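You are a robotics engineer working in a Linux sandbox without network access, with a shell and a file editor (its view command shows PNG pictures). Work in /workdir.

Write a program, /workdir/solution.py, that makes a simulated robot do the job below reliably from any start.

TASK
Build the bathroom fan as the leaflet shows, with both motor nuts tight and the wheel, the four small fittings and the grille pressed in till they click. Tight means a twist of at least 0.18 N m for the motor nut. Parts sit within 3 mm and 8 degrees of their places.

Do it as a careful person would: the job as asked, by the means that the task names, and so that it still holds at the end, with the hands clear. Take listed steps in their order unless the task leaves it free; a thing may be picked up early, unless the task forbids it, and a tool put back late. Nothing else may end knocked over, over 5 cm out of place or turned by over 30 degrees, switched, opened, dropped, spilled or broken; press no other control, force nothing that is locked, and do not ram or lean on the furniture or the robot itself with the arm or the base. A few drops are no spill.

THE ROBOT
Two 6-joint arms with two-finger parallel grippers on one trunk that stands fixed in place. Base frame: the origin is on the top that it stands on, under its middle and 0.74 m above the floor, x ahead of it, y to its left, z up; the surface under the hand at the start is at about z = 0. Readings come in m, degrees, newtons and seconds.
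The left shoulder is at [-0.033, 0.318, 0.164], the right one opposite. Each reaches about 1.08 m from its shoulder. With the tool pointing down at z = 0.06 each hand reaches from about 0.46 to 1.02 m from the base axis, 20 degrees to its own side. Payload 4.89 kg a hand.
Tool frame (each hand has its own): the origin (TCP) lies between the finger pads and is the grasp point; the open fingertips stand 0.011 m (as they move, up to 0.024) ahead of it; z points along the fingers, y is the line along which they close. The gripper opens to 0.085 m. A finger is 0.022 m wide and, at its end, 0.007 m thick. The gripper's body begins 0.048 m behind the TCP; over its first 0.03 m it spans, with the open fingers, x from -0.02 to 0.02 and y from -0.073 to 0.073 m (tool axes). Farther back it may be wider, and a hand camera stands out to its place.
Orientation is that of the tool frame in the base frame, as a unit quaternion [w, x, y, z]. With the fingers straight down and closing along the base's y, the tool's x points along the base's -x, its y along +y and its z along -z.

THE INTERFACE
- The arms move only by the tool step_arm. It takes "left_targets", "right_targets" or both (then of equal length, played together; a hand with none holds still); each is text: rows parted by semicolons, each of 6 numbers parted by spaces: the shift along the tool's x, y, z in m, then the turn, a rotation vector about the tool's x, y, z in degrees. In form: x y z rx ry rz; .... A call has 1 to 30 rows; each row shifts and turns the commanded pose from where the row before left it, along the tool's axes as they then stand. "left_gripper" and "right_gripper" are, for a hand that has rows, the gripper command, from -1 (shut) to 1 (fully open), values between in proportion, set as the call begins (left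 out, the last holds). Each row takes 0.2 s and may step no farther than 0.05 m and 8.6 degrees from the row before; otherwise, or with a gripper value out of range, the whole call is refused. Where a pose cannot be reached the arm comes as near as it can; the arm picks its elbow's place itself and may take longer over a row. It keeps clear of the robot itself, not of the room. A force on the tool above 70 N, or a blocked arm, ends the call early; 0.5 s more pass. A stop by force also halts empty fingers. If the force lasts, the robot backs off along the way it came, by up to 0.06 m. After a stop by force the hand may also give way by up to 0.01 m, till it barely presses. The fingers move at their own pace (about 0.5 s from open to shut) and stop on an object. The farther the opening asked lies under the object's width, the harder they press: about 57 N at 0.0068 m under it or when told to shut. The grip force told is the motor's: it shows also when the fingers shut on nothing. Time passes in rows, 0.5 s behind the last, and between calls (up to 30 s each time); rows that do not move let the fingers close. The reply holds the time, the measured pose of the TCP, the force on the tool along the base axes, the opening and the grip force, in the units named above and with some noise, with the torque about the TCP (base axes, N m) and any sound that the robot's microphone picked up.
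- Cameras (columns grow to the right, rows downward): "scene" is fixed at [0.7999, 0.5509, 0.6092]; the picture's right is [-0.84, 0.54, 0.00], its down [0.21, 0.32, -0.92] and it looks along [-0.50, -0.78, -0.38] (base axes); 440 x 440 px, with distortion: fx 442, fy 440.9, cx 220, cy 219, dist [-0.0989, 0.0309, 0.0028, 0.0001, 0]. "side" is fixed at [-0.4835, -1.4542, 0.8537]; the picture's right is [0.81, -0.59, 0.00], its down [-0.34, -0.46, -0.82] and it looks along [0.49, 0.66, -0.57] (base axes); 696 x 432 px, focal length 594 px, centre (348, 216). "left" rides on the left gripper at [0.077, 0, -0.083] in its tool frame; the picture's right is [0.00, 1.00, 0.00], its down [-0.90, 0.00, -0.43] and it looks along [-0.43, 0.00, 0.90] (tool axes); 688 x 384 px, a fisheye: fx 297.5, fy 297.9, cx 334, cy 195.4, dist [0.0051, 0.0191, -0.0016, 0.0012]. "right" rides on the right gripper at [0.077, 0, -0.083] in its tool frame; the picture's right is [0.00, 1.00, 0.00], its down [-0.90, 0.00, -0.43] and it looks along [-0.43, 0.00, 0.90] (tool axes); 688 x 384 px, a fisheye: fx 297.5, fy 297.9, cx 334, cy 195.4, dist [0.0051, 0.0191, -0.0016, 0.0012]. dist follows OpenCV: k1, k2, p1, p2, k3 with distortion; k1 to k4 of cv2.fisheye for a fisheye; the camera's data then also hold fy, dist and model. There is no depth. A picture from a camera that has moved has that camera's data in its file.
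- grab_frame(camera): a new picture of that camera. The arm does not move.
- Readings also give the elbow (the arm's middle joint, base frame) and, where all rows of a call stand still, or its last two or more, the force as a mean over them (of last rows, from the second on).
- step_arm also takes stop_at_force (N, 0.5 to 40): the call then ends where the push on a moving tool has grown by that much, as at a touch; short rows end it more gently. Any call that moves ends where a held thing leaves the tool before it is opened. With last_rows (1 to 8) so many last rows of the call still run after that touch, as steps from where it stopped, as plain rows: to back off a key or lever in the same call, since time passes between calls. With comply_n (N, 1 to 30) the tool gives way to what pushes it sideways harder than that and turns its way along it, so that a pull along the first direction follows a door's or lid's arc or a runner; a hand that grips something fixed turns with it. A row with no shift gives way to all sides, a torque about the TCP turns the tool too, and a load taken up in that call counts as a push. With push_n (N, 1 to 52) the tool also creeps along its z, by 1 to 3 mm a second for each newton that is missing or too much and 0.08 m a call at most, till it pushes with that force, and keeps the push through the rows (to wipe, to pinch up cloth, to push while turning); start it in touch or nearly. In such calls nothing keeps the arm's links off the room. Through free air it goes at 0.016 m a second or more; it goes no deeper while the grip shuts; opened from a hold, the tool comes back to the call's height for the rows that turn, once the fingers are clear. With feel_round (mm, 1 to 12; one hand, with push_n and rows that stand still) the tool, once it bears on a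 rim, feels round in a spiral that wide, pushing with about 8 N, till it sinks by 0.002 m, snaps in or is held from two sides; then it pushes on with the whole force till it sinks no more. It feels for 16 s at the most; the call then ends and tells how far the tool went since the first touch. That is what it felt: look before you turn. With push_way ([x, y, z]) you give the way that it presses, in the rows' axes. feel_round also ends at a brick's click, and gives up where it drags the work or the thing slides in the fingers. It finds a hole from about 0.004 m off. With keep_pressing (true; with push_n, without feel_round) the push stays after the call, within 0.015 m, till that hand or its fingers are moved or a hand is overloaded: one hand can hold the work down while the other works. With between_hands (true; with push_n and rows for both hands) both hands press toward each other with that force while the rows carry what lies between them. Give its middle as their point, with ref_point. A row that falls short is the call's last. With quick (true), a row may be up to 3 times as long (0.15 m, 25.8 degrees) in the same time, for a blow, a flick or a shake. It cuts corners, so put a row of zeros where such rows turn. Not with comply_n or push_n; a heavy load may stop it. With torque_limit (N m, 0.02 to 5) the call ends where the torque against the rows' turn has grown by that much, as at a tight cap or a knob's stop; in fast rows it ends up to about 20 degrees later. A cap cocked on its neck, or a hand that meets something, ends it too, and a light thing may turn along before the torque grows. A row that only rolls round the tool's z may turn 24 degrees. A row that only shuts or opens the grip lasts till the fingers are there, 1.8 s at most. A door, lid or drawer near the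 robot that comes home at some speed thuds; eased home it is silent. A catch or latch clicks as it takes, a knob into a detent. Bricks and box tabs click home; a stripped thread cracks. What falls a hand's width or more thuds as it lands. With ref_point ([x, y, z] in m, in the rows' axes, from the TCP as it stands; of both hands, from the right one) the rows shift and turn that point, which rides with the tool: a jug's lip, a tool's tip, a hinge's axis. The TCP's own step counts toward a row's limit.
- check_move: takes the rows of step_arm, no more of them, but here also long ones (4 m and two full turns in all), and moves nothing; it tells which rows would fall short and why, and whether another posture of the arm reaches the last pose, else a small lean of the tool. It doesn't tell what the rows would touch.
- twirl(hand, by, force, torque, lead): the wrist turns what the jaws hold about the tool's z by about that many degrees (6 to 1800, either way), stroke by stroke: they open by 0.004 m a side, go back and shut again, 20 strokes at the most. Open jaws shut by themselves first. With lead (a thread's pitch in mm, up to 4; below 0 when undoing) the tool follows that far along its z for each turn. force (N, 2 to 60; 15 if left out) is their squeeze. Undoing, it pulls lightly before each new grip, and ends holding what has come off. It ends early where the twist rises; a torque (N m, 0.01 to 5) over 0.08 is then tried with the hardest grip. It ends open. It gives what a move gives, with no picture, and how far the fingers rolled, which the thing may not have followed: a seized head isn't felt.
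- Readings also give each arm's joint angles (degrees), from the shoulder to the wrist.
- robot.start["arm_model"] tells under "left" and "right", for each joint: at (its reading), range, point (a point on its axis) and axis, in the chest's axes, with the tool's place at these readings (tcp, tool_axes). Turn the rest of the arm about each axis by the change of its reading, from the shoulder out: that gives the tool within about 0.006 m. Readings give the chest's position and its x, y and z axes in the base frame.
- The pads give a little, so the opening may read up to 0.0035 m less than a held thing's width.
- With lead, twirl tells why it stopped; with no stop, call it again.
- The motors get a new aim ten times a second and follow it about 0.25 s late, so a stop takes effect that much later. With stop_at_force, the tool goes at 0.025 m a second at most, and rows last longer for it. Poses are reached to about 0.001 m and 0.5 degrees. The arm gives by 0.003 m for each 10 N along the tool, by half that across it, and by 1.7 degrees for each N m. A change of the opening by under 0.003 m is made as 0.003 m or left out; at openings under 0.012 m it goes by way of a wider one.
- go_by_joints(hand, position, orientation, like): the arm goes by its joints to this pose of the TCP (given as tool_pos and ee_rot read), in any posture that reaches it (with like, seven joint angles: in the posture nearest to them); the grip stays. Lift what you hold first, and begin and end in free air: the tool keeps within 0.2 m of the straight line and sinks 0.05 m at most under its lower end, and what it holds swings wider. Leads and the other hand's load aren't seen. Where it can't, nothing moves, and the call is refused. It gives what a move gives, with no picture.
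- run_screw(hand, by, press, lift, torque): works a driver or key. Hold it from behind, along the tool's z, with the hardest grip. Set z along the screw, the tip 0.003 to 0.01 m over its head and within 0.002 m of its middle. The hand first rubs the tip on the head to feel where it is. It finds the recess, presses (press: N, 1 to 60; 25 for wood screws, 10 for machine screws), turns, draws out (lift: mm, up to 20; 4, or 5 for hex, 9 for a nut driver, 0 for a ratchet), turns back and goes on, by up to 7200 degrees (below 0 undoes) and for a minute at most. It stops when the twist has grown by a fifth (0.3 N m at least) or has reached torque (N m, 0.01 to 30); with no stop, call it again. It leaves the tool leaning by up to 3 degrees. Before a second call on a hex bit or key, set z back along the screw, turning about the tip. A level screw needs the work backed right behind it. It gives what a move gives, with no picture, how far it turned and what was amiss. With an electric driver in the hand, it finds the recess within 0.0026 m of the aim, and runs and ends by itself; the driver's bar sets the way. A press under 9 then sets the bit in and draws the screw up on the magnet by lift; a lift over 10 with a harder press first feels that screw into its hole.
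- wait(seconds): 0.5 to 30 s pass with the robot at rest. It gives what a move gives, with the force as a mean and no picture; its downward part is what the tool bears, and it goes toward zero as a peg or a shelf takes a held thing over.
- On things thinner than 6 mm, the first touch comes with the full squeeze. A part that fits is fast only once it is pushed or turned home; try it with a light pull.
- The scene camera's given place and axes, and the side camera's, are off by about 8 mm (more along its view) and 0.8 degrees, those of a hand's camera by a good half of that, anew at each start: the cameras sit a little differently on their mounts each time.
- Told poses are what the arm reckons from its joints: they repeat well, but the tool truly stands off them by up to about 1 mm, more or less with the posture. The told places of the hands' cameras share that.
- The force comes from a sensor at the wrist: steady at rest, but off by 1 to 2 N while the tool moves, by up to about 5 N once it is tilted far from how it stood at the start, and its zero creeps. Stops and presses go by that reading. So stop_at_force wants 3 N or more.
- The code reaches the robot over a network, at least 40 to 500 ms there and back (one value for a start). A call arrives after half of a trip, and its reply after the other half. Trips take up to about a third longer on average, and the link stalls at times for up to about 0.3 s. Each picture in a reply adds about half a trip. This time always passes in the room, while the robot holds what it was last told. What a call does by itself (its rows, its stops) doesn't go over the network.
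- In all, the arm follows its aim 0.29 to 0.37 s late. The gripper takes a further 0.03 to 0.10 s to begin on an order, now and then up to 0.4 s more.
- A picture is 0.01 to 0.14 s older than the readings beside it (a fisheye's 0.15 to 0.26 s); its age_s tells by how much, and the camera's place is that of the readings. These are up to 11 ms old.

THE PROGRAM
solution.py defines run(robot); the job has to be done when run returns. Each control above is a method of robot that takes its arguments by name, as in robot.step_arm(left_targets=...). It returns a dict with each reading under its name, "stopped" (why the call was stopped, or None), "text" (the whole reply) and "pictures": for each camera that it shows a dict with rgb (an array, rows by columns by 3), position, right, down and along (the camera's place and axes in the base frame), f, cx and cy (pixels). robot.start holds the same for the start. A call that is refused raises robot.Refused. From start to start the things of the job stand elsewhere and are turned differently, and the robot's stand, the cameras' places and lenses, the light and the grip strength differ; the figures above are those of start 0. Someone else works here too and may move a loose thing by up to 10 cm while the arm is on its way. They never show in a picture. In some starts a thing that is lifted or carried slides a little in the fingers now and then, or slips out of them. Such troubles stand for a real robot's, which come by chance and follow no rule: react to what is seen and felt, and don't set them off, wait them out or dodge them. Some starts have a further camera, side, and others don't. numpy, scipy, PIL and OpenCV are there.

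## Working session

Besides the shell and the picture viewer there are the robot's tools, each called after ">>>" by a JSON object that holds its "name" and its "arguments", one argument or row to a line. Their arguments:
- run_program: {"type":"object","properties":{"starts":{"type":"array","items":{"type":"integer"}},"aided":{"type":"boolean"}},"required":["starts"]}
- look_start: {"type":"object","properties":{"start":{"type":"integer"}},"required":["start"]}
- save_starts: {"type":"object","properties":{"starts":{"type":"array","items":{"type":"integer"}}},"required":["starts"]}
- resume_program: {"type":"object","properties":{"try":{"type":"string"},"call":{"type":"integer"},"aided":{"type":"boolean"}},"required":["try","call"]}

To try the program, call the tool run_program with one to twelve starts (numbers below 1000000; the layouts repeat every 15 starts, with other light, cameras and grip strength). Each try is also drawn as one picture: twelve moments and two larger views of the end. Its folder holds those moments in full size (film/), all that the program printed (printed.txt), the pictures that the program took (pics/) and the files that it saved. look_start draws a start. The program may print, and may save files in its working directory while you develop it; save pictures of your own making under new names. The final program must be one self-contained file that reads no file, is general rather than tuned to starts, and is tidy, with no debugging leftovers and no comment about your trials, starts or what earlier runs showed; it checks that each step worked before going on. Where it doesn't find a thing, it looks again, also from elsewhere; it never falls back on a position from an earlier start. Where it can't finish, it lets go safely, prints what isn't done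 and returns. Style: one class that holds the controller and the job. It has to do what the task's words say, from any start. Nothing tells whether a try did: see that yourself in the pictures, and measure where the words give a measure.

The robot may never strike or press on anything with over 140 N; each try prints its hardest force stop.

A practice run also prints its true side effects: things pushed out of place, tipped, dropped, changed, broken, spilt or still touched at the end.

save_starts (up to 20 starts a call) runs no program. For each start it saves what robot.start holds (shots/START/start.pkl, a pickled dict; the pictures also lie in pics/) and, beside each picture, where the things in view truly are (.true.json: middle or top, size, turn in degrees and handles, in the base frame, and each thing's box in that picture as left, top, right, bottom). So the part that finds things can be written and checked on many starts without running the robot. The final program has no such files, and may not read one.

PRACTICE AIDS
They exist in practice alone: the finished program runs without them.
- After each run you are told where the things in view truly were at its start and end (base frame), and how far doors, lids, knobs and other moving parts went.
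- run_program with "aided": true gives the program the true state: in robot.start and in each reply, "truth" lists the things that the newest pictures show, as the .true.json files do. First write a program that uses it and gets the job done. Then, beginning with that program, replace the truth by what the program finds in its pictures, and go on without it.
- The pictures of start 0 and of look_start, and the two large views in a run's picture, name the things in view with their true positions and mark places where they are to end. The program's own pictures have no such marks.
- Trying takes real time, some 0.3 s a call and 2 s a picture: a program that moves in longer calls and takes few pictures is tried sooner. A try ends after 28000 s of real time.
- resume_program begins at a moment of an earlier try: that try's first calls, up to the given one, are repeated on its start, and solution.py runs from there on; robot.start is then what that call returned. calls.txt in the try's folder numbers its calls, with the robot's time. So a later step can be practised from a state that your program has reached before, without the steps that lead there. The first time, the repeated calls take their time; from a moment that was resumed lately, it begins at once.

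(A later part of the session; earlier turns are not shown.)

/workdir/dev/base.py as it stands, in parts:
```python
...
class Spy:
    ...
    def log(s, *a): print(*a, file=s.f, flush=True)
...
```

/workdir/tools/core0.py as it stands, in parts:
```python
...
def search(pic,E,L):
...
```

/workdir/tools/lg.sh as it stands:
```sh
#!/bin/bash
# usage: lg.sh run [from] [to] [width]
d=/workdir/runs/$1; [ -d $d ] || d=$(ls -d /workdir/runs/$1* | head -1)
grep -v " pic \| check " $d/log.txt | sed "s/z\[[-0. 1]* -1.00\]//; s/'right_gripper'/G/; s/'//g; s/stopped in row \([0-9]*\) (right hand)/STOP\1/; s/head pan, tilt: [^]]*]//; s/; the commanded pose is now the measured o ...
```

>>> {"name": "run_program", "arguments": {
  "starts": [1,5,8,9,10,11,12,14,17,19,21,22],
  "aided": true
}}

```text
start 1: the program ran to its end; ended at 2035 s after 1093 calls; force stops 0; side effects: none; picture: runs/023_start1/film.png
truly, at the start (base frame, m): fan housing middle [0.355, -0.613, 0.041], turned -82.0 degrees; motor mount middle [0.096, -0.297, 0.006], turned 83.0 degrees; fan motor middle [0.33, -0.859, 0.038], turned -88.0 degrees; motor mount middle [0.271, -0.143, 0.006], turned -10.0 degrees; duct collar middle [0.441, -0.959, 0.051], turned -88.0 degrees; motor nut middle [0.186, -0.282, 0.008], turned -165.0 degrees; motor capacitor middle [0.349, -1.007, 0.019], turned 153.0 degrees; motor nut middle [0.233, -0.39, 0.014], turned -90.0 degrees; blower wheel middle [0.435, -0.825, 0.019], turned -88.0 degrees; fan grille middle [0.383, -0.3, 0.023], turned -90.0 degrees; fan receptacle middle [0.263, -0.815, 0.016], turned -142.0 degrees; cable gland middle [0.117, -0.946, 0.014], turned 61.0 degrees; humidity sensor middle [0.251, -0.977, 0.022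], turned -88.0 degrees; fan parts board middle [0.356, -0.893, 0.006], turned -88.0 degrees; orange crew t-shirt middle [0.192, 0.143, 0.044], its own corners (two of the hem, then the upper outer ends) [[0.098, 0.135, 0.003], [0.202, 0.162, 0.002], [0.111, 0.014, 0.012], [0.123, 0.202, 0.001]], the middle of its top edge [0.302, 0.111, 0.004], 12% lying open
truly, at the end (base frame, m): fan housing middle [0.355, -0.611, 0.041], turned -82.0 degrees; motor mount middle [0.347, -0.546, 0.026], turned -90.0 degrees; fan motor middle [0.354, -0.606, 0.04], turned -82.0 degrees; motor mount middle [0.363, -0.668, 0.026], turned 0.0 degrees; duct collar middle [0.457, -0.742, 0.031], turned 92.0 degrees; motor nut middle [0.346, -0.545, 0.042], turned 31.0 degrees; motor capacitor middle [0.416, -0.538, 0.059], turned -17.0 degrees; motor nut middle [0.363, -0.668, 0.042], turned -88.0 degrees; blower wheel middle [0.354, -0.606, 0.067], turned -95.0 degrees; fan grille middle [0.385, -0.3, 0.023], turned -90.0 degrees; fan receptacle middle [0.277, -0.556, 0.055], turned -82.0 degrees; cable gland middle [0.293, -0.675, 0.054], turned 128.0 degrees; humidity sensor middle [0.432, -0.657, 0.056], turned -82.0 degrees; fan leaflet middle [0.629, -0.576, 0.133], turned -92.0 degrees; fan parts board middle [0.356, -0.893, 0.006], turned -88.0 degrees; orange crew t-shirt middle [0.192, 0.143, 0.044], its own corners (two of the hem, then the upper outer ends) [[0.098, 0.135, 0.003], [0.202, 0.162, 0.002], [0.111, 0.014, 0.012], [0.123, 0.202, 0.001]], the middle of its top edge [0.302, 0.111, 0.004], 12% lying open
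mount 1: no grip on it suits its seat
mount 1: no grip on it suits its seat
nut 2: it does not sit in the fingers as it should
nut 2: it has left the fingers
capacitor: it has left the fingers
collar: it has left the fingers
collar: there is no room to take it
collar: it is not to be seen
collar: there is no room to take it
collar: there is no room to take it
collar: there is no room to take it
collar: there is no room to take it
collar: there is no room to take it
collar: there is no room to take it
collar: there is no room to take it
Not done: collar, grille

start 5: the program ran to its end; ended at 909 s after 653 calls; force stops 0; side effects: none; picture: runs/023_start5/film.png
truly, at the start (base frame, m): fan housing middle [0.355, -0.595, 0.041], turned 150.0 degrees; motor mount middle [0.126, -0.295, 0.006], turned 92.0 degrees; fan motor middle [0.325, -0.855, 0.038], turned -90.0 degrees; motor mount middle [0.265, -0.147, 0.006], turned 105.0 degrees; duct collar middle [0.438, -0.96, 0.051], turned 27.0 degrees; motor nut middle [0.065, -0.302, 0.008], turned -29.0 degrees; motor capacitor middle [0.355, -0.982, 0.019], turned 118.0 degrees; motor nut middle [0.233, -0.39, 0.014], turned -90.0 degrees; blower wheel middle [0.432, -0.825, 0.019], turned -90.0 degrees; fan grille middle [0.383, -0.3, 0.023], turned -90.0 degrees; fan receptacle middle [0.303, -0.972, 0.016], turned 24.0 degrees; cable gland middle [0.229, -0.902, 0.02], turned -171.0 degrees; humidity sensor middle [0.242, -0.97, 0.022], turned -90.0 degrees; fan parts board middle [0.35, -0.89, 0.006], turned -90.0 degrees; fan grille board middle [0.35, -0.3, 0.006], turned -90.0 degrees
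truly, at the end (base frame, m): fan housing middle [0.353, -0.595, 0.041], turned 150.0 degrees; motor mount middle [0.41, -0.627, 0.026], turned 168.0 degrees; fan motor middle [0.357, -0.598, 0.04], turned -29.0 degrees; motor mount middle [0.302, -0.566, 0.026], turned -24.0 degrees; duct collar middle [0.25, -0.537, 0.048], turned 150.0 degrees; motor nut middle [0.303, -0.566, 0.042], turned 28.0 degrees; motor capacitor middle [0.374, -0.688, 0.058], turned 33.0 degrees; motor nut middle [0.41, -0.627, 0.042], turned -160.0 degrees; blower wheel middle [0.357, -0.598, 0.067], turned -75.0 degrees; fan grille middle [0.356, -0.597, 0.092], turned 151.0 degrees; fan receptacle middle [0.443, -0.566, 0.055], turned -29.0 degrees; cable gland middle [0.339, -0.506, 0.054], turned 158.0 degrees; humidity sensor middle [0.27, -0.628, 0.056], turned 150.0 degrees; fan leaflet middle [0.621, -0.584, 0.133], turned -90.0 degrees; fan parts board middle [0.35, -0.89, 0.006], turned -90.0 degrees; fan grille board middle [0.35, -0.3, 0.006], turned -90.0 degrees
wheel: it has left the fingers
The fan is built.

start 8: the program ran to its end; ended at 849 s after 554 calls; force stops 0; side effects: none; picture: runs/023_start8/film.png
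truly, at the start (base frame, m): fan housing middle [0.319, -0.634, 0.041], turned 93.0 degrees; motor mount middle [0.092, -0.248, 0.006], turned 128.0 degrees; fan motor middle [0.325, -0.855, 0.038], turned -90.0 degrees; motor mount middle [0.129, -0.181, 0.006], turned 92.0 degrees; duct collar middle [0.419, -0.972, 0.051], turned -66.0 degrees; motor nut middle [0.165, -0.306, 0.008], turned 6.0 degrees; motor capacitor middle [0.325, -0.982, 0.025], turned -90.0 degrees; motor nut middle [0.233, -0.39, 0.014], turned -90.0 degrees; blower wheel middle [0.432, -0.825, 0.019], turned -90.0 degrees; fan grille middle [0.383, -0.3, 0.023], turned -90.0 degrees; fan receptacle middle [0.272, -0.806, 0.016], turned -85.0 degrees; cable gland middle [0.155, -0.863, 0.014], turned 138.0 degrees; humidity sensor middle [0.272, -0.969, 0.016], turned -158.0 degrees; fan parts board middle [0.35, -0.89, 0.006], turned -90.0 degrees
truly, at the end (base frame, m): fan housing middle [0.32, -0.634, 0.041], turned 93.0 degrees; motor mount middle [0.317, -0.576, 0.026], turned -20.0 degrees; fan motor middle [0.32, -0.638, 0.04], turned -88.0 degrees; motor mount middle [0.322, -0.7, 0.026], turned -68.0 degrees; duct collar middle [0.314, -0.516, 0.048], turned 93.0 degrees; motor nut middle [0.323, -0.7, 0.042], turned -139.0 degrees; motor capacitor middle [0.253, -0.701, 0.059], turned -132.0 degrees; motor nut middle [0.317, -0.576, 0.042], turned 143.0 degrees; blower wheel middle [0.32, -0.638, 0.067], turned -102.0 degrees; fan grille middle [0.32, -0.638, 0.092], turned -87.0 degrees; fan receptacle middle [0.392, -0.695, 0.055], turned 93.0 degrees; cable gland middle [0.387, -0.575, 0.054], turned -175.0 degrees; humidity sensor middle [0.247, -0.581, 0.056],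 turned 93.0 degrees; fan parts board middle [0.35, -0.89, 0.006], turned -90.0 degrees; fan leaflet middle [0.624, -0.547, 0.133], turned -87.0 degrees; orange crew t-shirt middle [0.192, 0.143, 0.044], its own corners (two of the hem, then the upper outer ends) [[0.098, 0.135, 0.003], [0.202, 0.162, 0.002], [0.111, 0.014, 0.012], [0.123, 0.202, 0.001]], the middle of its top edge [0.302, 0.111, 0.004], 12% lying open
The fan is built.

start 9: the program ran to its end; ended at 1716 s after 1230 calls; force stops 0; side effects: none; picture: runs/023_start9/film.png
truly, at the start (base frame, m): fan housing middle [0.349, -0.59, 0.041], turned 76.0 degrees; motor mount middle [0.292, -0.14, 0.006], turned 68.0 degrees; fan motor middle [0.325, -0.855, 0.038], turned -90.0 degrees; motor mount middle [0.139, -0.148, 0.006], turned 96.0 degrees; duct collar middle [0.406, -0.951, 0.051], turned 144.0 degrees; motor nut middle [0.087, -0.268, 0.008], turned -43.0 degrees; motor capacitor middle [0.29, -0.987, 0.019], turned 123.0 degrees; motor nut middle [0.233, -0.39, 0.014], turned -90.0 degrees; blower wheel middle [0.432, -0.825, 0.019], turned -90.0 degrees; fan grille middle [0.383, -0.3, 0.023], turned -90.0 degrees; fan receptacle middle [0.269, -0.779, 0.016], turned -178.0 degrees; cable gland middle [0.066, -0.941, 0.014], turned 150.0 degrees; humidity sensor middle [0.242, -0.97, 0.022], turned -90.0 degrees; fan parts board middle [0.35, -0.89, 0.006], turned -90.0 degrees; orange crew t-shirt middle [0.192, 0.143, 0.044], its own corners (two of the hem, then the upper outer ends) [[0.098, 0.135, 0.003], [0.202, 0.162, 0.002], [0.111, 0.014, 0.012], [0.123, 0.202, 0.001]], the middle of its top edge [0.302, 0.111, 0.004], 12% lying open; fan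 grille board middle [0.35, -0.3, 0.006], turned -90.0 degrees
truly, at the end (base frame, m): fan housing middle [0.349, -0.593, 0.041], turned 76.0 degrees; motor mount middle [0.363, -0.537, 0.026], turned 52.0 degrees; fan motor middle [0.348, -0.598, 0.04], turned -104.0 degrees; motor mount middle [0.333, -0.656, 0.026], turned -68.0 degrees; duct collar middle [0.378, -0.478, 0.048], turned 76.0 degrees; motor nut middle [0.363, -0.537, 0.042], turned 52.0 degrees; motor capacitor middle [0.265, -0.638, 0.059], turned 140.0 degrees; motor nut middle [0.332, -0.657, 0.042], turned 139.0 degrees; blower wheel middle [0.348, -0.598, 0.067], turned -92.0 degrees; fan grille middle [0.348, -0.597, 0.092], turned -104.0 degrees; fan receptacle middle [0.401, -0.672, 0.055], turned 75.0 degrees; cable gland middle [0.43, -0.556, 0.054], turned -163.0 degrees; humidity sensor middle [0.295, -0.521, 0.056], turned 76.0 degrees; fan leaflet middle [0.63, -0.616, 0.133], turned -92.0 degrees; fan parts board middle [0.35, -0.89, 0.006], turned -90.0 degrees; fan grille board middle [0.35, -0.3, 0.006], turned -90.0 degrees
missing collar
nut 2: there is no room to take it
nut 2: it does not sit in the fingers as it should
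nut 2: there is no room to take it
nut 2: no view of that place is within reach
nut 2: the hand did not get through
missing collar
collar: there is no room to take it
The fan is built.

start 10: the program ran to its end; ended at 867 s after 565 calls; force stops 0; side effects: none; picture: runs/023_start10/film.png
truly, at the start (base frame, m): fan housing middle [0.312, -0.601, 0.041], turned -22.0 degrees; motor mount middle [0.251, -0.195, 0.012], turned -7.0 degrees; fan motor middle [0.328, -0.87, 0.038], turned -89.0 degrees; motor mount middle [0.124, -0.169, 0.006], turned -88.0 degrees; duct collar middle [0.452, -0.999, 0.051], turned -110.0 degrees; motor nut middle [0.123, -0.248, 0.008], turned 159.0 degrees; motor capacitor middle [0.309, -0.987, 0.019], turned -94.0 degrees; motor nut middle [0.231, -0.363, 0.014], turned -148.0 degrees; blower wheel middle [0.435, -0.838, 0.019], turned -89.0 degrees; fan grille middle [0.383, -0.3, 0.023], turned -90.0 degrees; fan receptacle middle [0.244, -0.823, 0.021], turned -89.0 degrees; cable gland middle [0.169, -0.914, 0.014], turned 76.0 degrees; humidity sensor middle [0.248, -0.987, 0.022], turned -89.0 degrees; fan parts board middle [0.354, -0.905, 0.006], turned -89.0 degrees
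truly, at the end (base frame, m): fan housing middle [0.311, -0.601, 0.041], turned -25.0 degrees; motor mount middle [0.252, -0.573, 0.026], turned -47.0 degrees; fan motor middle [0.307, -0.598, 0.04], turned -25.0 degrees; motor mount middle [0.364, -0.624, 0.026], turned -151.0 degrees; duct collar middle [0.418, -0.65, 0.048], turned -25.0 degrees; motor nut middle [0.364, -0.625, 0.042], turned -20.0 degrees; motor capacitor middle [0.282, -0.51, 0.059], turned -127.0 degrees; motor nut middle [0.251, -0.573, 0.042], turned 101.0 degrees; blower wheel middle [0.307, -0.598, 0.067], turned -99.0 degrees; fan grille middle [0.307, -0.599, 0.092], turned 155.0 degrees; fan receptacle middle [0.224, -0.637, 0.055], turned 156.0 degrees; cable gland middle [0.333, -0.688, 0.054], turned 21.0 degrees; humidity sensor middle [0.391, -0.56, 0.056], turned -25.0 degrees; fan leaflet middle [0.622, -0.577, 0.133], turned -90.0 degrees; fan grille board middle [0.35, -0.3, 0.006], turned -90.0 degrees; fan parts board middle [0.354, -0.905, 0.006], turned -89.0 degrees
mount 2: it does not sit in the fingers as it should
The fan is built.

start 11: the program ran to its end; ended at 1918 s after 981 calls; force stops 0; side effects: none; picture: runs/023_start11/film.png
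truly, at the start (base frame, m): fan housing middle [0.312, -0.581, 0.041], turned 90.0 degrees; motor mount middle [0.054, -0.204, 0.006], turned -53.0 degrees; fan motor middle [0.325, -0.855, 0.038], turned -90.0 degrees; motor mount middle [0.239, -0.148, 0.006], turned 129.0 degrees; duct collar middle [0.396, -0.993, 0.051], turned -108.0 degrees; motor nut middle [0.238, -0.207, 0.014], turned 144.0 degrees; motor capacitor middle [0.325, -0.982, 0.025], turned -90.0 degrees; motor nut middle [0.233, -0.39, 0.014], turned -90.0 degrees; blower wheel middle [0.439, -0.857, 0.019], turned 17.0 degrees; fan grille middle [0.383, -0.3, 0.023], turned -90.0 degrees; fan receptacle middle [0.253, -0.818, 0.016], turned 60.0 degrees; cable gland middle [0.14, -0.895, 0.014], turned 154.0 degrees; humidity sensor middle [0.242, -0.97, 0.022], turned -90.0 degrees; fan parts board middle [0.35, -0.89, 0.006], turned -90.0 degrees; orange crew t-shirt middle [0.192, 0.143, 0.044], its own corners (two of the hem, then the upper outer ends) [[0.098, 0.135, 0.003], [0.202, 0.162, 0.002], [0.111, 0.014, 0.012], [0.123, 0.202, 0.001]], the middle of its top edge [0.302, 0.111, 0.004], 12% lying open
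truly, at the end (base frame, m): fan housing middle [0.311, -0.578, 0.041], turned 89.0 degrees; motor mount middle [0.314, -0.52, 0.026], turned 173.0 degrees; fan motor middle [0.31, -0.583, 0.04], turned -91.0 degrees; motor mount middle [0.309, -0.645, 0.026], turned -41.0 degrees; duct collar middle [0.4, -0.884, 0.044], turned 21.0 degrees; motor nut middle [0.31, -0.644, 0.042], turned -3.0 degrees; motor capacitor middle [0.24, -0.641, 0.058], turned -75.0 degrees; motor nut middle [0.313, -0.52, 0.042], turned 88.0 degrees; blower wheel middle [0.31, -0.583, 0.067], turned 0.0 degrees; fan grille middle [0.383, -0.3, 0.023], turned -90.0 degrees; fan receptacle middle [0.38, -0.644, 0.055], turned 89.0 degrees; cable gland middle [0.383, -0.524, 0.054], turned -159.0 degrees; humidity sensor middle [0.243, -0.521, 0.056], turned -91.0 degrees; fan parts board middle [0.35, -0.89, 0.006], turned -90.0 degrees; orange crew t-shirt middle [0.192, 0.143, 0.044], its own corners (two of the hem, then the upper outer ends) [[0.098, 0.135, 0.003], [0.202, 0.162, 0.002], [0.111, 0.014, 0.012], [0.123, 0.202, 0.001]], the middle of its top edge [0.302, 0.111, 0.004], 12% lying open
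collar: it has left the fingers
collar: there is no room to take it
collar: it is no longer there
collar: there is no room to take it
collar: there is no room to take it
collar: the hand did not get through
missing collar
collar: the hand did not get through
collar: the hand did not get through
collar: the hand did not get through
collar: the hand did not get through
Not done: collar, grille

start 12: the program ran to its end; ended at 1270 s after 745 calls; force stops 0; side effects: none; picture: runs/023_start12/film.png
truly, at the start (base frame, m): fan housing middle [0.293, -0.583, 0.041], turned -161.0 degrees; motor mount middle [0.138, -0.256, 0.006], turned 50.0 degrees; fan motor middle [0.325, -0.855, 0.038], turned -90.0 degrees; motor mount middle [0.132, -0.133, 0.006], turned -79.0 degrees; duct collar middle [0.462, -0.975, 0.051], turned -66.0 degrees; motor nut middle [0.073, -0.255, 0.008], turned 145.0 degrees; motor capacitor middle [0.355, -0.993, 0.019], turned -3.0 degrees; motor nut middle [0.233, -0.39, 0.014], turned -90.0 degrees; blower wheel middle [0.432, -0.825, 0.019], turned -90.0 degrees; fan grille middle [0.383, -0.3, 0.023], turned -90.0 degrees; fan receptacle middle [0.273, -0.78, 0.016], turned 109.0 degrees; cable gland middle [0.124, -0.866, 0.014], turned 47.0 degrees; humidity sensor middle [0.234, -0.992, 0.016], turned -42.0 degrees; fan parts board middle [0.35, -0.89, 0.006], turned -90.0 degrees
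truly, at the end (base frame, m): fan housing middle [0.295, -0.582, 0.041], turned -161.0 degrees; motor mount middle [0.358, -0.561, 0.026], turned -154.0 degrees; fan motor middle [0.298, -0.58, 0.04], turned 19.0 degrees; motor mount middle [0.24, -0.601, 0.026], turned -90.0 degrees; duct collar middle [0.183, -0.62, 0.048], turned -161.0 degrees; motor nut middle [0.357, -0.561, 0.042], turned 56.0 degrees; motor capacitor middle [0.378, -0.628, 0.059], turned 84.0 degrees; motor nut middle [0.24, -0.601, 0.042], turned -125.0 degrees; blower wheel middle [0.298, -0.58, 0.067], turned -85.0 degrees; fan grille middle [0.299, -0.581, 0.092], turned -161.0 degrees; fan receptacle middle [0.333, -0.495, 0.055], turned 19.0 degrees; cable gland middle [0.219, -0.534, 0.054], turned -129.0 degrees; humidity sensor middle [0.264, -0.666, 0.056], turned 19.0 degrees; fan grille board middle [0.35, -0.3, 0.006], turned -90.0 degrees; fan leaflet middle [0.636, -0.594, 0.133], turned -89.0 degrees; fan parts board middle [0.35, -0.89, 0.006], turned -90.0 degrees
nut 1: it does not sit in the fingers as it should
The fan is built.

start 14: the program ran to its end; ended at 973 s after 527 calls; force stops 0; side effects: none; picture: runs/023_start14/film.png
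truly, at the start (base frame, m): fan housing middle [0.317, -0.599, 0.041], turned -40.0 degrees; motor mount middle [0.134, -0.251, 0.006], turned -34.0 degrees; fan motor middle [0.325, -0.855, 0.038], turned -90.0 degrees; motor mount middle [0.271, -0.141, 0.006], turned 92.0 degrees; duct collar middle [0.432, -0.959, 0.051], turned -90.0 degrees; motor nut middle [0.187, -0.163, 0.008], turned -77.0 degrees; motor capacitor middle [0.325, -0.982, 0.025], turned -90.0 degrees; motor nut middle [0.233, -0.39, 0.014], turned -90.0 degrees; blower wheel middle [0.432, -0.825, 0.019], turned -90.0 degrees; fan grille middle [0.372, -0.302, 0.023], turned 0.0 degrees; fan receptacle middle [0.242, -0.805, 0.021], turned -90.0 degrees; cable gland middle [0.13, -0.985, 0.014], turned 30.0 degrees; humidity sensor middle [0.264, -1.0, 0.016], turned 168.0 degrees; fan parts board middle [0.35, -0.89, 0.006], turned -90.0 degrees
truly, at the end (base frame, m): fan housing middle [0.316, -0.594, 0.041], turned -40.0 degrees; motor mount middle [0.361, -0.632, 0.026], turned 52.0 degrees; fan motor middle [0.312, -0.591, 0.04], turned -39.0 degrees; motor mount middle [0.265, -0.553, 0.026], turned -17.0 degrees; duct collar middle [0.406, -0.67, 0.048], turned -40.0 degrees; motor nut middle [0.265, -0.552, 0.042], turned -169.0 degrees; motor capacitor middle [0.311, -0.499, 0.059], turned -115.0 degrees; motor nut middle [0.36, -0.631, 0.042], turned -178.0 degrees; blower wheel middle [0.312, -0.591, 0.067], turned -85.0 degrees; fan grille middle [0.312, -0.592, 0.092], turned -39.0 degrees; fan receptacle middle [0.222, -0.607, 0.055], turned -39.0 degrees; cable gland middle [0.314, -0.684, 0.054], turned -20.0 degrees; humidity sensor middle [0.403, -0.576, 0.056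], turned 140.0 degrees; fan leaflet middle [0.628, -0.613, 0.133], turned -91.0 degrees; fan grille board middle [0.35, -0.3, 0.006], turned -90.0 degrees; fan parts board middle [0.35, -0.89, 0.006], turned -90.0 degrees
wheel: it has left the fingers
The fan is built.

start 17: the program ran to its end; ended at 1095 s after 635 calls; force stops 0; side effects: none; picture: runs/023_start17/film.png
truly, at the start (base frame, m): fan housing middle [0.347, -0.606, 0.041], turned -95.0 degrees; motor mount middle [0.284, -0.141, 0.006], turned -20.0 degrees; fan motor middle [0.332, -0.846, 0.038], turned 93.0 degrees; motor mount middle [0.241, -0.147, 0.006], turned -10.0 degrees; duct collar middle [0.426, -0.976, 0.051], turned 1.0 degrees; motor nut middle [0.221, -0.195, 0.014], turned 149.0 degrees; motor capacitor middle [0.371, -1.005, 0.019], turned 128.0 degrees; motor nut middle [0.241, -0.358, 0.014], turned -84.0 degrees; blower wheel middle [0.43, -0.833, 0.019], turned -87.0 degrees; fan grille middle [0.383, -0.3, 0.023], turned -90.0 degrees; fan receptacle middle [0.25, -0.796, 0.016], turned 68.0 degrees; cable gland middle [0.217, -0.921, 0.02], turned -57.0 degrees; humidity sensor middle [0.249, -0.989, 0.022], turned -87.0 degrees; fan parts board middle [0.352, -0.903, 0.006], turned -87.0 degrees; fan grille board middle [0.35, -0.3, 0.006], turned -90.0 degrees; orange crew t-shirt middle [0.192, 0.143, 0.044], its own corners (two of the hem, then the upper outer ends) [[0.098, 0.135, 0.003], [0.202, 0.162, 0.002], [0.111, 0.014, 0.012], [0.123, 0.202, 0.001]], the middle of its top edge [0.302, 0.111, 0.004], 12% lying open
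truly, at the end (base frame, m): fan housing middle [0.345, -0.605, 0.041], turned -95.0 degrees; motor mount middle [0.35, -0.539, 0.026], turned 168.0 degrees; fan motor middle [0.345, -0.601, 0.04], turned 85.0 degrees; motor mount middle [0.34, -0.663, 0.026], turned 0.0 degrees; duct collar middle [0.335, -0.723, 0.048], turned -95.0 degrees; motor nut middle [0.341, -0.663, 0.042], turned 12.0 degrees; motor capacitor middle [0.421, -0.547, 0.059], turned -179.0 degrees; motor nut middle [0.35, -0.539, 0.042], turned 159.0 degrees; blower wheel middle [0.345, -0.601, 0.067], turned -90.0 degrees; fan grille middle [0.346, -0.601, 0.092], turned -95.0 degrees; fan receptacle middle [0.281, -0.536, 0.055], turned 86.0 degrees; cable gland middle [0.271, -0.655, 0.054], turned -30.0 degrees; humidity sensor middle [0.411, -0.666, 0.056], turned -94.0 degrees; fan leaflet middle [0.629, -0.569, 0.133], turned -92.0 degrees; fan grille board middle [0.35, -0.3, 0.006], turned -90.0 degrees; fan parts board middle [0.352, -0.903, 0.006], turned -87.0 degrees
capacitor: it has left the fingers
grille: it has left the fingers
The fan is built.

start 19: the program ran to its end; ended at 1272 s after 795 calls; force stops 0; side effects: none; picture: runs/023_start19/film.png
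truly, at the start (base frame, m): fan housing middle [0.304, -0.58, 0.041], turned 168.0 degrees; motor mount middle [0.245, -0.334, 0.012], turned -18.0 degrees; fan motor middle [0.325, -0.855, 0.038], turned -90.0 degrees; motor mount middle [0.271, -0.143, 0.006], turned 65.0 degrees; duct collar middle [0.423, -0.99, 0.051], turned -67.0 degrees; motor nut middle [0.081, -0.281, 0.008], turned -176.0 degrees; motor capacitor middle [0.281, -0.985, 0.019], turned 47.0 degrees; motor nut middle [0.233, -0.39, 0.014], turned -90.0 degrees; blower wheel middle [0.436, -0.81, 0.019], turned 101.0 degrees; fan grille middle [0.383, -0.3, 0.023], turned -90.0 degrees; fan receptacle middle [0.272, -0.808, 0.016], turned -58.0 degrees; cable gland middle [0.131, -0.864, 0.014], turned -53.0 degrees; humidity sensor middle [0.242, -0.97, 0.022], turned -90.0 degrees; fan parts board middle [0.35, -0.89, 0.006], turned -90.0 degrees; orange crew t-shirt middle [0.192, 0.143, 0.044], its own corners (two of the hem, then the upper outer ends) [[0.098, 0.135, 0.003], [0.202, 0.162, 0.002], [0.111, 0.014, 0.012], [0.123, 0.202, 0.001]], the middle of its top edge [0.302, 0.111, 0.004], 12% lying open
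truly, at the end (base frame, m): fan housing middle [0.301, -0.578, 0.041], turned 168.0 degrees; motor mount middle [0.366, -0.592, 0.026], turned -61.0 degrees; fan motor middle [0.305, -0.579, 0.04], turned -12.0 degrees; motor mount middle [0.245, -0.566, 0.026], turned -38.0 degrees; duct collar middle [0.186, -0.552, 0.048], turned 168.0 degrees; motor nut middle [0.245, -0.566, 0.042], turned 52.0 degrees; motor capacitor middle [0.349, -0.661, 0.058], turned -91.0 degrees; motor nut middle [0.366, -0.592, 0.042], turned -155.0 degrees; blower wheel middle [0.305, -0.579, 0.067], turned 103.0 degrees; fan grille middle [0.306, -0.579, 0.092], turned 167.0 degrees; fan receptacle middle [0.379, -0.523, 0.055], turned 167.0 degrees; cable gland middle [0.262, -0.498, 0.054], turned -112.0 degrees; humidity sensor middle [0.232, -0.635, 0.056], turned 167.0 degrees; fan leaflet middle [0.627, -0.593, 0.133], turned -91.0 degrees; fan grille board middle [0.35, -0.3, 0.006], turned -90.0 degrees; fan parts board middle [0.35, -0.89, 0.006], turned -90.0 degrees
missing nut 2
missing nut 2
The fan is built.

start 21: the program ran to its end; ended at 907 s after 564 calls; force stops 0; side effects: none; picture: runs/023_start21/film.png
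truly, at the start (base frame, m): fan housing middle [0.357, -0.603, 0.041], turned 151.0 degrees; motor mount middle [0.097, -0.281, 0.006], turned -108.0 degrees; fan motor middle [0.325, -0.855, 0.038], turned -90.0 degrees; motor mount middle [0.216, -0.136, 0.006], turned 100.0 degrees; duct collar middle [0.416, -0.974, 0.051], turned 1.0 degrees; motor nut middle [0.063, -0.194, 0.008], turned 177.0 degrees; motor capacitor middle [0.334, -1.004, 0.019], turned 40.0 degrees; motor nut middle [0.233, -0.39, 0.014], turned -90.0 degrees; blower wheel middle [0.434, -0.859, 0.019], turned 92.0 degrees; fan grille middle [0.383, -0.3, 0.023], turned -90.0 degrees; fan receptacle middle [0.242, -0.805, 0.021], turned -90.0 degrees; cable gland middle [0.169, -0.895, 0.014], turned -75.0 degrees; humidity sensor middle [0.25, -1.003, 0.016], turned 1.0 degrees; fan parts board middle [0.35, -0.89, 0.006], turned -90.0 degrees; fan grille board middle [0.35, -0.3, 0.006], turned -90.0 degrees
truly, at the end (base frame, m): fan housing middle [0.357, -0.602, 0.041], turned 149.0 degrees; motor mount middle [0.308, -0.572, 0.026], turned -170.0 degrees; fan motor middle [0.36, -0.604, 0.04], turned -30.0 degrees; motor mount middle [0.414, -0.636, 0.026], turned -7.0 degrees; duct collar middle [0.256, -0.542, 0.048], turned 149.0 degrees; motor nut middle [0.308, -0.573, 0.042], turned 91.0 degrees; motor capacitor middle [0.377, -0.695, 0.058], turned 73.0 degrees; motor nut middle [0.414, -0.636, 0.042], turned -160.0 degrees; blower wheel middle [0.36, -0.604, 0.067], turned 91.0 degrees; fan grille middle [0.361, -0.605, 0.092], turned 149.0 degrees; fan receptacle middle [0.448, -0.575, 0.055], turned -31.0 degrees; cable gland middle [0.345, -0.514, 0.054], turned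 -136.0 degrees; humidity sensor middle [0.274, -0.634, 0.056], turned -31.0 degrees; fan leaflet middle [0.629, -0.557, 0.133], turned -92.0 degrees; fan parts board middle [0.35, -0.89, 0.006], turned -90.0 degrees; fan grille board middle [0.35, -0.3, 0.006], turned -90.0 degrees
receptacle: it does not sit in the fingers as it should
The fan is built.

start 22: the program ran to its end; ended at 1307 s after 703 calls; force stops 0; side effects: none; picture: runs/023_start22/film.png
truly, at the start (base frame, m): fan housing middle [0.368, -0.596, 0.041], turned -88.0 degrees; motor mount middle [0.16, -0.139, 0.006], turned 84.0 degrees; fan motor middle [0.325, -0.855, 0.038], turned -90.0 degrees; motor mount middle [0.253, -0.135, 0.006], turned 65.0 degrees; duct collar middle [0.408, -0.93, 0.051], turned 94.0 degrees; motor nut middle [0.19, -0.278, 0.01], turned 24.0 degrees; motor capacitor middle [0.284, -0.966, 0.019], turned 117.0 degrees; motor nut middle [0.232, -0.394, 0.014], turned -90.0 degrees; blower wheel middle [0.432, -0.825, 0.019], turned -90.0 degrees; fan grille middle [0.383, -0.305, 0.023], turned -90.0 degrees; fan receptacle middle [0.24, -0.791, 0.016], turned 76.0 degrees; cable gland middle [0.15, -0.845, 0.014], turned 135.0 degrees; humidity sensor middle [0.242, -0.97, 0.022], turned -90.0 degrees; fan parts board middle [0.35, -0.89, 0.006], turned -90.0 degrees
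truly, at the end (base frame, m): fan housing middle [0.367, -0.593, 0.041], turned -88.0 degrees; motor mount middle [0.369, -0.65, 0.026], turned 11.0 degrees; fan motor middle [0.365, -0.588, 0.04], turned -88.0 degrees; motor mount middle [0.364, -0.526, 0.026], turned -94.0 degrees; duct collar middle [0.408, -0.93, 0.051], turned 94.0 degrees; motor nut middle [0.369, -0.65, 0.042], turned -110.0 degrees; motor capacitor middle [0.286, -0.965, 0.019], turned 27.0 degrees; motor nut middle [0.364, -0.527, 0.042], turned 143.0 degrees; blower wheel middle [0.365, -0.588, 0.067], turned -107.0 degrees; fan grille middle [0.383, -0.305, 0.023], turned -90.0 degrees; fan receptacle middle [0.281, -0.832, 0.021], turned 0.0 degrees; cable gland middle [0.299, -0.651, 0.054], turned -164.0 degrees; humidity sensor middle [0.242, -0.97, 0.022], turned -90.0 degrees; fan parts board middle [0.35, -0.89, 0.006], turned -90.0 degrees; orange crew t-shirt middle [0.192, 0.143, 0.044], its own corners (two of the hem, then the upper outer ends) [[0.098, 0.135, 0.003], [0.202, 0.162, 0.002], [0.111, 0.014, 0.012], [0.123, 0.202, 0.001]], the middle of its top edge [0.302, 0.111, 0.004], 12% lying open
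nut 2: it is no longer there
nut 2: it is no longer there
nut 2: it is no longer there
receptacle: there is no room to take it
receptacle: it is no longer there
receptacle: it is no longer there
receptacle: it is no longer there
receptacle: it is no longer there
receptacle: it is no longer there
receptacle: it is no longer there
receptacle: it is no longer there
receptacle: it is no longer there
receptacle: it is no longer there
Not done: receptacle, sensor, capacitor, collar, grille
```

```bash
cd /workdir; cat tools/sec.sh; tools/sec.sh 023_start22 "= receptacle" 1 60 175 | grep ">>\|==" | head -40
```

```text
#!/bin/bash
# usage: sec.sh run pattern from to [width]
n=$(/workdir/tools/lg.sh $1 | grep -n -m1 -- "$2" | cut -d: -f1); /workdir/tools/lg.sh $1 $((n+$3)) $((n+$4)) ${5:-170} | sed 's/stop_at_force/S/; s/torque_limit/TL/; s/the torque against.*/TORQUE/; s/, push_way: [^]]*]//; s/ R x/ x/'
   >> receptacle 0.8675 [239.2 -789.9 16.0] tilt 90 yaw 76.4 | err [-0.8 1.1 -0.0] tilt 90 yaw 76.0
   >> receptacle 0.8504 [239.6 -790.1 16.0] tilt 90 yaw -103.7 | err [-0.4 0.9 -0.0] tilt 90 yaw 76.0
   >> receptacle 0.7866 [239.5 -790.0 16.0] tilt 90 yaw -103.9 | err [-0.5 1.0 -0.0] tilt 90 yaw 76.0
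   >> load 0.266 [237.6 -788.7 15.4] tilt 90 yaw -104.1 slid [2.0 -0.0 -1.1] | err [-3.4 0.3 -0.6] tilt 90 yaw 76.0
   >> load 0.3677 [239.3 -789.1 16.0] tilt 93 yaw -104.1 slid [0.2 -0.0 -0.5] | err [-1.7 -0.1 -0.0] tilt 90 yaw 76.0
   >> receptacle 0.7618 [280.3 -831.0 21.0] tilt 180 yaw 0.8 | err [-0.7 1.0 0.0] tilt 180 yaw 0.0
   >> receptacle 0.8018 [535.0 -749.3 15.0] tilt 0 yaw 81.9 | err [254.0 82.7 -6.0] tilt 180 yaw 0.0
   >> receptacle TROUBLE there is no room to take it 0 
   >> receptacle sought 0.8323 [278.0 -833.2 21.0] tilt 180 yaw -0.2 | err [-3.0 -1.2 0.0] tilt 180 yaw 0.0
   >> receptacle seated -0.12 [293.1 -529.8 56.7] tilt 0 yaw -87.7 | err [12.1 302.2 35.7] tilt 180 yaw 0.0
   >> receptacle 0.81 [279.9 -832.6 21.0] tilt 180 yaw 1.0 | err [-1.1 -0.6 0.0] tilt 180 yaw 0.0
   >> receptacle 0.6152 [279.8 -830.9 21.0] tilt 180 yaw 0.7 | err [-1.2 1.1 0.0] tilt 180 yaw 0.0
   >> receptacle 0.5633 
   >> receptacle TROUBLE it is no longer there 0 
   >> receptacle sought 0.6491 [280.0 -830.7 21.0] tilt 180 yaw 179.4 | err [-1.0 1.3 0.0] tilt 180 yaw 0.0
   >> receptacle seated -0.12 [293.1 -529.8 56.7] tilt 0 yaw -87.7 | err [12.1 302.2 35.7] tilt 180 yaw 0.0
   >> receptacle 0.6965 [283.3 -830.8 18.0] tilt 90 yaw 0.0 | err [2.3 1.2 -3.0] tilt 180 yaw 0.0
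   >> receptacle 0.5226 
   >> receptacle TROUBLE it is no longer there 0 
   >> housing 0.7741 [365.4 -591.8 41.0] tilt 0 yaw -87.6 | err [-1.6 1.2 0.0] tilt 0 yaw -88.0
   >> foot 0 [60.0 -419.9 115.0] tilt 0 yaw 0.0
```

```bash
cd /workdir && for s in 1 11; do echo "--- $s"; tools/sec.sh 023_start$s "= collar" 1 60 190 | head -42; done
```

```text
--- 1
833 t1488 x12 {G: -0.529} [441.9 -966.6 150.5] yaw -87.6  F [0.7 -1.2 0.8] Tz 0.01 g 20.1/0
   >> collar 0.9123 [441.1 -958.0 51.0] tilt 0 yaw -87.6 | err [0.1 1.0 -0.0] tilt 0 yaw -88.0
837 t1490 x1 {G: -0.529} [441.9 -965.0 153.8] yaw -87.6  F [1.1 -1.3 0.4] Tz 0.01 g 20.1/0
838 t1493 x2 {S: 6} [441.8 -965.0 104.1] yaw -87.6  F [0.7 -1.0 1.7] Tz 0.03 g 20.1/0
839 t1494 x1 {G: -1.0} [441.8 -965.0 104.0] yaw -87.6  F [0.7 -0.8 1.5] Tz 0.02 g 8.0/56
   >> load 0.9522 [441.9 -958.0 51.8] tilt 0 yaw -87.6 slid [-0.7 0.6 -0.3] | err [-0.1 1.0 0.8] tilt 0 yaw -88.0
841 t1496 x1 {S: 12} [442.2 -964.9 111.7] yaw -87.6  F [0.7 -1.6 -0.7] Tz 0.02 g 8.0/56
842 t1497 x3  [442.1 -964.9 220.0] yaw -87.6  F [0.4 -1.6 0.0] Tz 0.00 g 8.0/56
844 t1500 x6  [372.9 -739.0 220.5] yaw -82.1  F [0.7 -0.9 0.2] Tz 0.02 g 0.0/44 heard: thud STOP6: the held thing left the tool
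   >> collar TROUBLE it has left the fingers 0 
845 t1501 x1 {S: 15} [372.9 -739.0 220.6] yaw -82.1  F [0.5 -1.3 0.2] Tz 0.03 g 0.0/44
847 t1503 x9 {G: 1.0} [344.9 -731.3 147.5] yaw -15.8 z[0.17 -0.05 -0.98] F [1.2 -1.0 0.6] Tz 0.02 g 84.8/0
850 t1507 x12 {G: 1.0} [376.0 -709.7 147.4] yaw -95.5 z[-0.02 -0.17 -0.99] F [0.8 -1.0 0.5] Tz -0.03 g 84.8/0
   >> collar sought 0.757 [457.3 -742.0 30.3] tilt 101 yaw 93.7 | err [0.3 0.0 -0.7] tilt 101 yaw 92.0
   >> collar seated 0.02555 [373.1 -725.7 50.7] tilt 0 yaw -82.2 | err [-83.9 16.3 19.7] tilt 101 yaw 92.0
   >> collar TROUBLE there is no room to take it 0 
852 t1523 x1 {S: 15} [376.0 -709.8 147.5] yaw -95.5 z[-0.02 -0.17 -0.99] F [1.1 -1.4 0.1] Tz -0.04 g 84.8/0
854 t1526 x12 {G: 1.0} [428.5 -737.7 147.4] yaw -9.1 z[0.17 -0.03 -0.99] F [1.1 -1.1 0.6] Tz 0.04 g 84.8/0
857 t1530 x12 {G: 1.0} [456.7 -712.5 147.4] yaw -89.2 z[0.00 -0.17 -0.99] F [1.0 -2.2 -0.2] Tz -0.03 g 84.8/0
   >> collar sought 0.5359 
   >> collar seated 0.08651 [370.8 -726.1 50.3] tilt 0 yaw -82.2 | err [-86.2 15.9 19.3] tilt 101 yaw 92.0
860 t1543 x18 {G: 1.0} [383.4 -589.2 150.4] yaw 36.9 z[-0.21 -0.15 -0.97] F [0.7 -1.1 1.0] Tz -0.04 g 84.8/0
863 t1547 x12 {G: 1.0} [350.9 -603.4 193.6] yaw -53.0  F [1.0 -0.3 0.9] Tz 0.01 g 84.8/0
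866 t1551 x12 {G: 1.0} [326.0 -642.3 149.5] yaw -132.9 z[0.23 0.25 -0.94] F [0.8 -1.8 0.1] Tz 0.14 g 84.8/0
869 t1555 x12 {G: 1.0} [342.5 -605.4 163.7] yaw -203.0 z[0.08 -0.03 -1.00] F [0.1 -1.6 0.8] Tz 0.02 g 84.8/0
   >> housing 0.804 [355.3 -610.5 41.0] tilt 0 yaw -82.3 | err [0.3 0.5 0.0] tilt 0 yaw -82.0
   >> collar sought 0.5349 
   >> collar seated 0.05635 [371.3 -725.4 45.4] tilt 0 yaw -82.3 | err [-85.7 16.6 14.4] tilt 101 yaw 92.0
872 t1575 x15 {G: 1.0} [297.6 -1016.2 208.4] yaw -90.4 z[0.00 0.26 -0.96] F [0.5 -0.8 0.5] Tz 0.06 g 84.8/0
875 t1578 x4 {G: 1.0} [331.0 -857.0 208.7] yaw -90.5 z[0.00 0.26 -0.97] F [0.6 -1.1 0.6] Tz 0.06 g 84.8/0
878 t1581 x9 {G: 1.0} [354.8 -613.9 208.5] yaw -30.1 z[-0.23 0.13 -0.96] F [-0.4 -1.2 1.1] Tz -0.01 g 84.8/0
881 t1584 x9 {G: 1.0} [322.4 -353.3 208.3] yaw 39.9 z[-0.20 -0.17 -0.96] F [0.4 -1.9 0.3] Tz -0.07 g 84.8/0
884 t1588 x9 {G: 1.0} [281.1 -173.4 208.5] yaw 89.8 z[-0.00 -0.26 -0.97] F [1.4 -1.5 1.3] Tz -0.05 g 84.8/0
   >> collar sought 0.5367 
   >> collar seated 0.05635 [371.3 -725.4 45.4] tilt 0 yaw -82.3 | err [-85.7 16.6 14.4] tilt 101 yaw 92.0
887 t1607 x18 {G: 1.0} [418.9 -745.1 147.3] yaw -10.5 z[0.17 -0.03 -0.99] F [1.1 -0.8 0.5] Tz 0.03 g 84.8/0
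890 t1611 x12 {G: 1.0} [448.5 -721.0 147.4] yaw -90.6 z[-0.00 -0.17 -0.99] F [0.5 -0.8 -1.0] Tz -0.01 g 84.8/0
893 t1626 x27 {G: 1.0} [57.2 -72.1 147.7] yaw -237.2 z[-0.10 0.15 -0.98] F [0.0 -0.9 1.0] Tz 0.02 g 84.8/0
898 t1630 x9 {G: 1.0} [31.0 -77.1 147.2] yaw 72.8 z[0.05 0.16 -0.99] F [1.1 -1.2 0.1] Tz 0.06 g 84.8/0
901 t1634 x11 {G: 1.0} [100.3 -267.5 145.7] yaw 85.1 z[-0.07 -0.76 -0.64] F [2.4 -1.0 0.1] Tz -0.31 g 84.8/0
904 t1639 x16 {G: 1.0} [197.1 -364.3 144.9] yaw 4.6 z[-0.76 -0.06 -0.64] F [-1.7 -0.4 1.2] Tz 0.00 g 84.8/0
907 t1650 x13 {G: 1.0} [127.4 -558.6 145.2] yaw -53.7 z[-0.45 0.62 -0.64] F [-2.3 -0.6 1.2] Tz -0.14 g 84.8/0
--- 11
440 t797 x10 {G: -0.529} [392.7 -1001.2 154.7] yaw -108.3  F [-0.6 -0.8 0.0] Tz 0.01 g 20.0/0
   >> collar 0.8044 [395.2 -993.0 51.0] tilt 0 yaw -108.3 | err [-0.8 0.0 -0.0] tilt 0 yaw -108.0
444 t800 x1 {G: -0.529} [392.7 -1000.3 154.8] yaw -108.3  F [-0.2 -0.7 0.4] Tz 0.01 g 20.0/0
445 t803 x2 {S: 6} [392.9 -999.7 105.0] yaw -108.3  F [0.2 -0.3 0.4] Tz 0.02 g 20.0/0
446 t804 x1  [392.7 -1000.0 104.0] yaw -108.3  F [-0.1 -0.3 0.2] Tz 0.01 g 20.0/0
447 t806 x1 {G: -1.0} [392.4 -1000.4 104.1] yaw -108.3  F [-0.3 -0.3 0.7] Tz 0.02 g 8.0/50
   >> load 0.9007 [394.3 -993.1 51.3] tilt 1 yaw -108.4 slid [0.2 -0.7 0.3] | err [-0.7 -0.1 0.3] tilt 0 yaw -108.0
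449 t808 x1 {S: 12} [392.7 -1000.5 111.4] yaw -108.3  F [-0.3 -0.6 -0.8] Tz 0.00 g 8.0/51
450 t810 x3  [392.9 -1000.4 220.0] yaw -108.3  F [0.0 -0.1 -0.8] Tz 0.00 g 8.0/51
452 t813 x28  [449.8 -737.5 219.7] yaw -30.0  F [-0.3 -0.6 -0.1] Tz 0.01 g 0.0/41 heard: thud STOP11: the held thing left the tool
   >> collar TROUBLE it has left the fingers 0 
453 t814 x1 {S: 15} [449.7 -737.7 219.9] yaw -30.0  F [-0.2 -0.4 0.0] Tz 0.02 g 0.0/40
455 t816 x3 {G: 1.0} [420.9 -732.7 148.0] yaw -9.3 z[0.17 -0.03 -0.98] F [0.1 -0.7 0.1] Tz 0.04 g 85.2/0
458 t821 x12 {G: 1.0} [449.3 -707.9 147.2] yaw -89.2 z[0.01 -0.17 -0.99] F [0.3 -0.7 0.1] Tz 0.00 g 85.2/0
   >> collar sought 0.3073 
   >> collar seated -0.12 [308.6 -463.3 50.3] tilt 0 yaw 89.9 | err [-91.4 420.7 6.3] tilt 90 yaw 21.0
461 t832 x18 {G: 1.0} [336.5 -560.3 149.2] yaw 37.1 z[-0.21 -0.16 -0.97] F [0.2 -0.4 0.1] Tz -0.03 g 85.2/0
464 t836 x12 {G: 1.0} [304.0 -574.6 193.0] yaw -53.0  F [0.2 -0.5 -0.4] Tz -0.01 g 85.2/0
467 t840 x12 {G: 1.0} [278.8 -613.8 148.3] yaw -132.8 z[0.23 0.25 -0.94] F [-0.5 -0.3 0.1] Tz 0.03 g 85.2/0
470 t845 x13 {G: 1.0} [297.0 -576.0 163.6] yaw -203.0 z[0.08 -0.04 -1.00] F [0.1 -1.2 -0.1] Tz 0.03 g 85.2/0
   >> housing 0.7148 [310.1 -578.8 41.0] tilt 0 yaw 88.5 | err [-0.9 -0.8 0.0] tilt 0 yaw 89.0
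   >> collar sought 0.6076 [372.2 -385.1 41.0] tilt 90 yaw 0.0 | err [-27.8 498.9 -3.0] tilt 90 yaw 21.0
   >> collar seated -0.01742 [312.9 -462.4 44.1] tilt 0 yaw 88.5 | err [-87.1 421.6 0.1] tilt 90 yaw 21.0
   >> collar TROUBLE there is no room to take it 0 
472 t859 x1 {S: 15} [296.9 -576.0 163.6] yaw -203.0 z[0.08 -0.04 -1.00] F [0.3 -1.0 -0.1] Tz 0.03 g 85.2/0
474 t866 x30 {G: 1.0} [373.5 -424.6 149.2] yaw 7.2 z[0.14 0.02 -0.99] F [0.2 -0.8 0.5] Tz 0.03 g 85.2/0
475 t868 x5 {G: 1.0} [349.0 -401.6 146.4] yaw 36.2 z[0.14 0.10 -0.98] F [0.0 -0.2 0.4] Tz 0.01 g 85.2/0
478 t873 x14 {G: 1.0} [351.0 -364.6 146.6] yaw -43.7 z[0.13 -0.12 -0.98] F [0.3 -1.0 -0.1] Tz 0.02 g 85.2/0
   >> collar sought 0.5246 
   >> collar seated 0.1946 [314.0 -463.9 46.5] tilt 0 yaw 89.9 | err [-86.0 420.1 2.5] tilt 90 yaw 21.0
481 t884 x13 {G: 1.0} [337.7 -556.9 150.0] yaw 37.5 z[-0.21 -0.16 -0.97] F [0.0 -0.3 -0.2] Tz -0.02 g 85.2/0
484 t888 x12 {G: 1.0} [304.9 -571.8 192.9] yaw -52.5  F [-0.1 -0.8 0.1] Tz 0.00 g 85.2/0
487 t892 x12 {G: 1.0} [280.0 -611.3 147.9] yaw -132.3 z[0.23 0.25 -0.94] F [-0.3 -0.5 0.4] Tz 0.03 g 85.2/0
490 t897 x13 {G: 1.0} [298.2 -573.6 163.7] yaw -202.5 z[0.08 -0.04 -1.00] F [0.1 -0.7 0.2] Tz 0.03 g 85.2/0
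   >> housing 0.7127 [310.2 -578.8 41.0] tilt 0 yaw 88.5 | err [-0.8 -0.8 0.0] tilt 0 yaw 89.0
   >> collar sought 0.602 [396.0 -874.7 50.3] tilt 12 yaw 21.9 | err [-4.0 9.3 6.3] tilt 90 yaw 21.0
   >> collar seated 0.1915 [313.5 -463.7 46.1] tilt 0 yaw 88.9 | err [-86.5 420.3 2.1] tilt 90 yaw 21.0
494 t912 x9 {G: -0.529} [410.6 -864.1 150.5] yaw -157.4 z[-0.16 -0.14 -0.98] F [-0.2 -1.0 -0.1] Tz -0.01 g 20.4/0
   >> collar 0.3065 
497 t917 x9 {G: 1.0} [395.0 -864.9 155.7] yaw -87.2 z[0.01 -0.18 -0.98] F [0.3 -0.9 -0.2] Tz 0.00 g 85.2/0
   >> collar 0.293 
   >> collar TROUBLE it is no longer there 0 
```

```bash
cd /workdir && cat > /tmp/sl.py <<'EOF'
import glob,re,numpy as np
for d in sorted(glob.glob('/workdir/runs/02[0-9]_*')):
    L=open(d+'/log.txt').read().split('\n');name=None;n=0;out=[];ns=0
    for i,l in enumerate(L):
        if l.startswith('====='): name=l[6:].split(' cpu')[0]
        if "{'stop_at_force': 12}" in l:
            n+=1;t0=float(re.search(r' t(\d+)',l)[1]);p0=np.array(re.search(r'\} \[([^]]*)\]',l)[1].split(),float)
        if 'left the tool' in l and 'TROUBLE' in L[i+1]:
            t=float(re.search(r' t(\d+)',l)[1]);p=np.array(re.search(r' \[([^]]*)\] yaw',l)[1].split(),float)
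            nx=[x for x in L[i:i+60] if 'sought' in x or 'seated' in x]
            out.append('   %s lift#%d dt %.0f dxy %.0f dz %.0f | %s'%(name,n,t-t0,np.hypot(*(p-p0)[:2]),(p-p0)[2],nx[0][-75:] if nx else ''))
        m=re.search(r'slid \[([^]]*)\]',l)
        if m and abs(float(m[1].split()[2]))>2.5: ns+=1
    print(d[14:],'lifts',n,'slides',ns);[print(o) for o in out]
EOF
python3 /tmp/sl.py
```

```text
020_start0 lifts 0 slides 1Traceback (most recent call last):
  File "/tmp/sl.py", line 11, in <module>
    out.append('   %s lift#%d dt %.0f dxy %.0f dz %.0f | %s'%(name,n,t-t0,np.hypot(*(p-p0)[:2]),(p-p0)[2],nx[0][-75:] if nx else ''))
                                                                       ^^
NameError: name 't0' is not defined. Did you mean: 't'?
```

```bash
cd /workdir && sed -n 30,50p tools/z.py; python3 tools/z.py collar 70 300 4 023_start1:848,851,855,858 023_start11:495,498 023_start1:834 023_start11:441
```

```text
        else: print(run,[(n,round(float(d),2)) for n,d,t in c]);continue
        for n,d,t in c:
            b,v,rep=load(run,n);ims.append(label(crop(v,np.array(t['centre']),half,size)[0],f"{n} d{d*1000:.0f} t{t.get('tilt',0):.0f} y{t['yaw']:.0f}"))
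    if ims: show(sheet(ims,cols))
```

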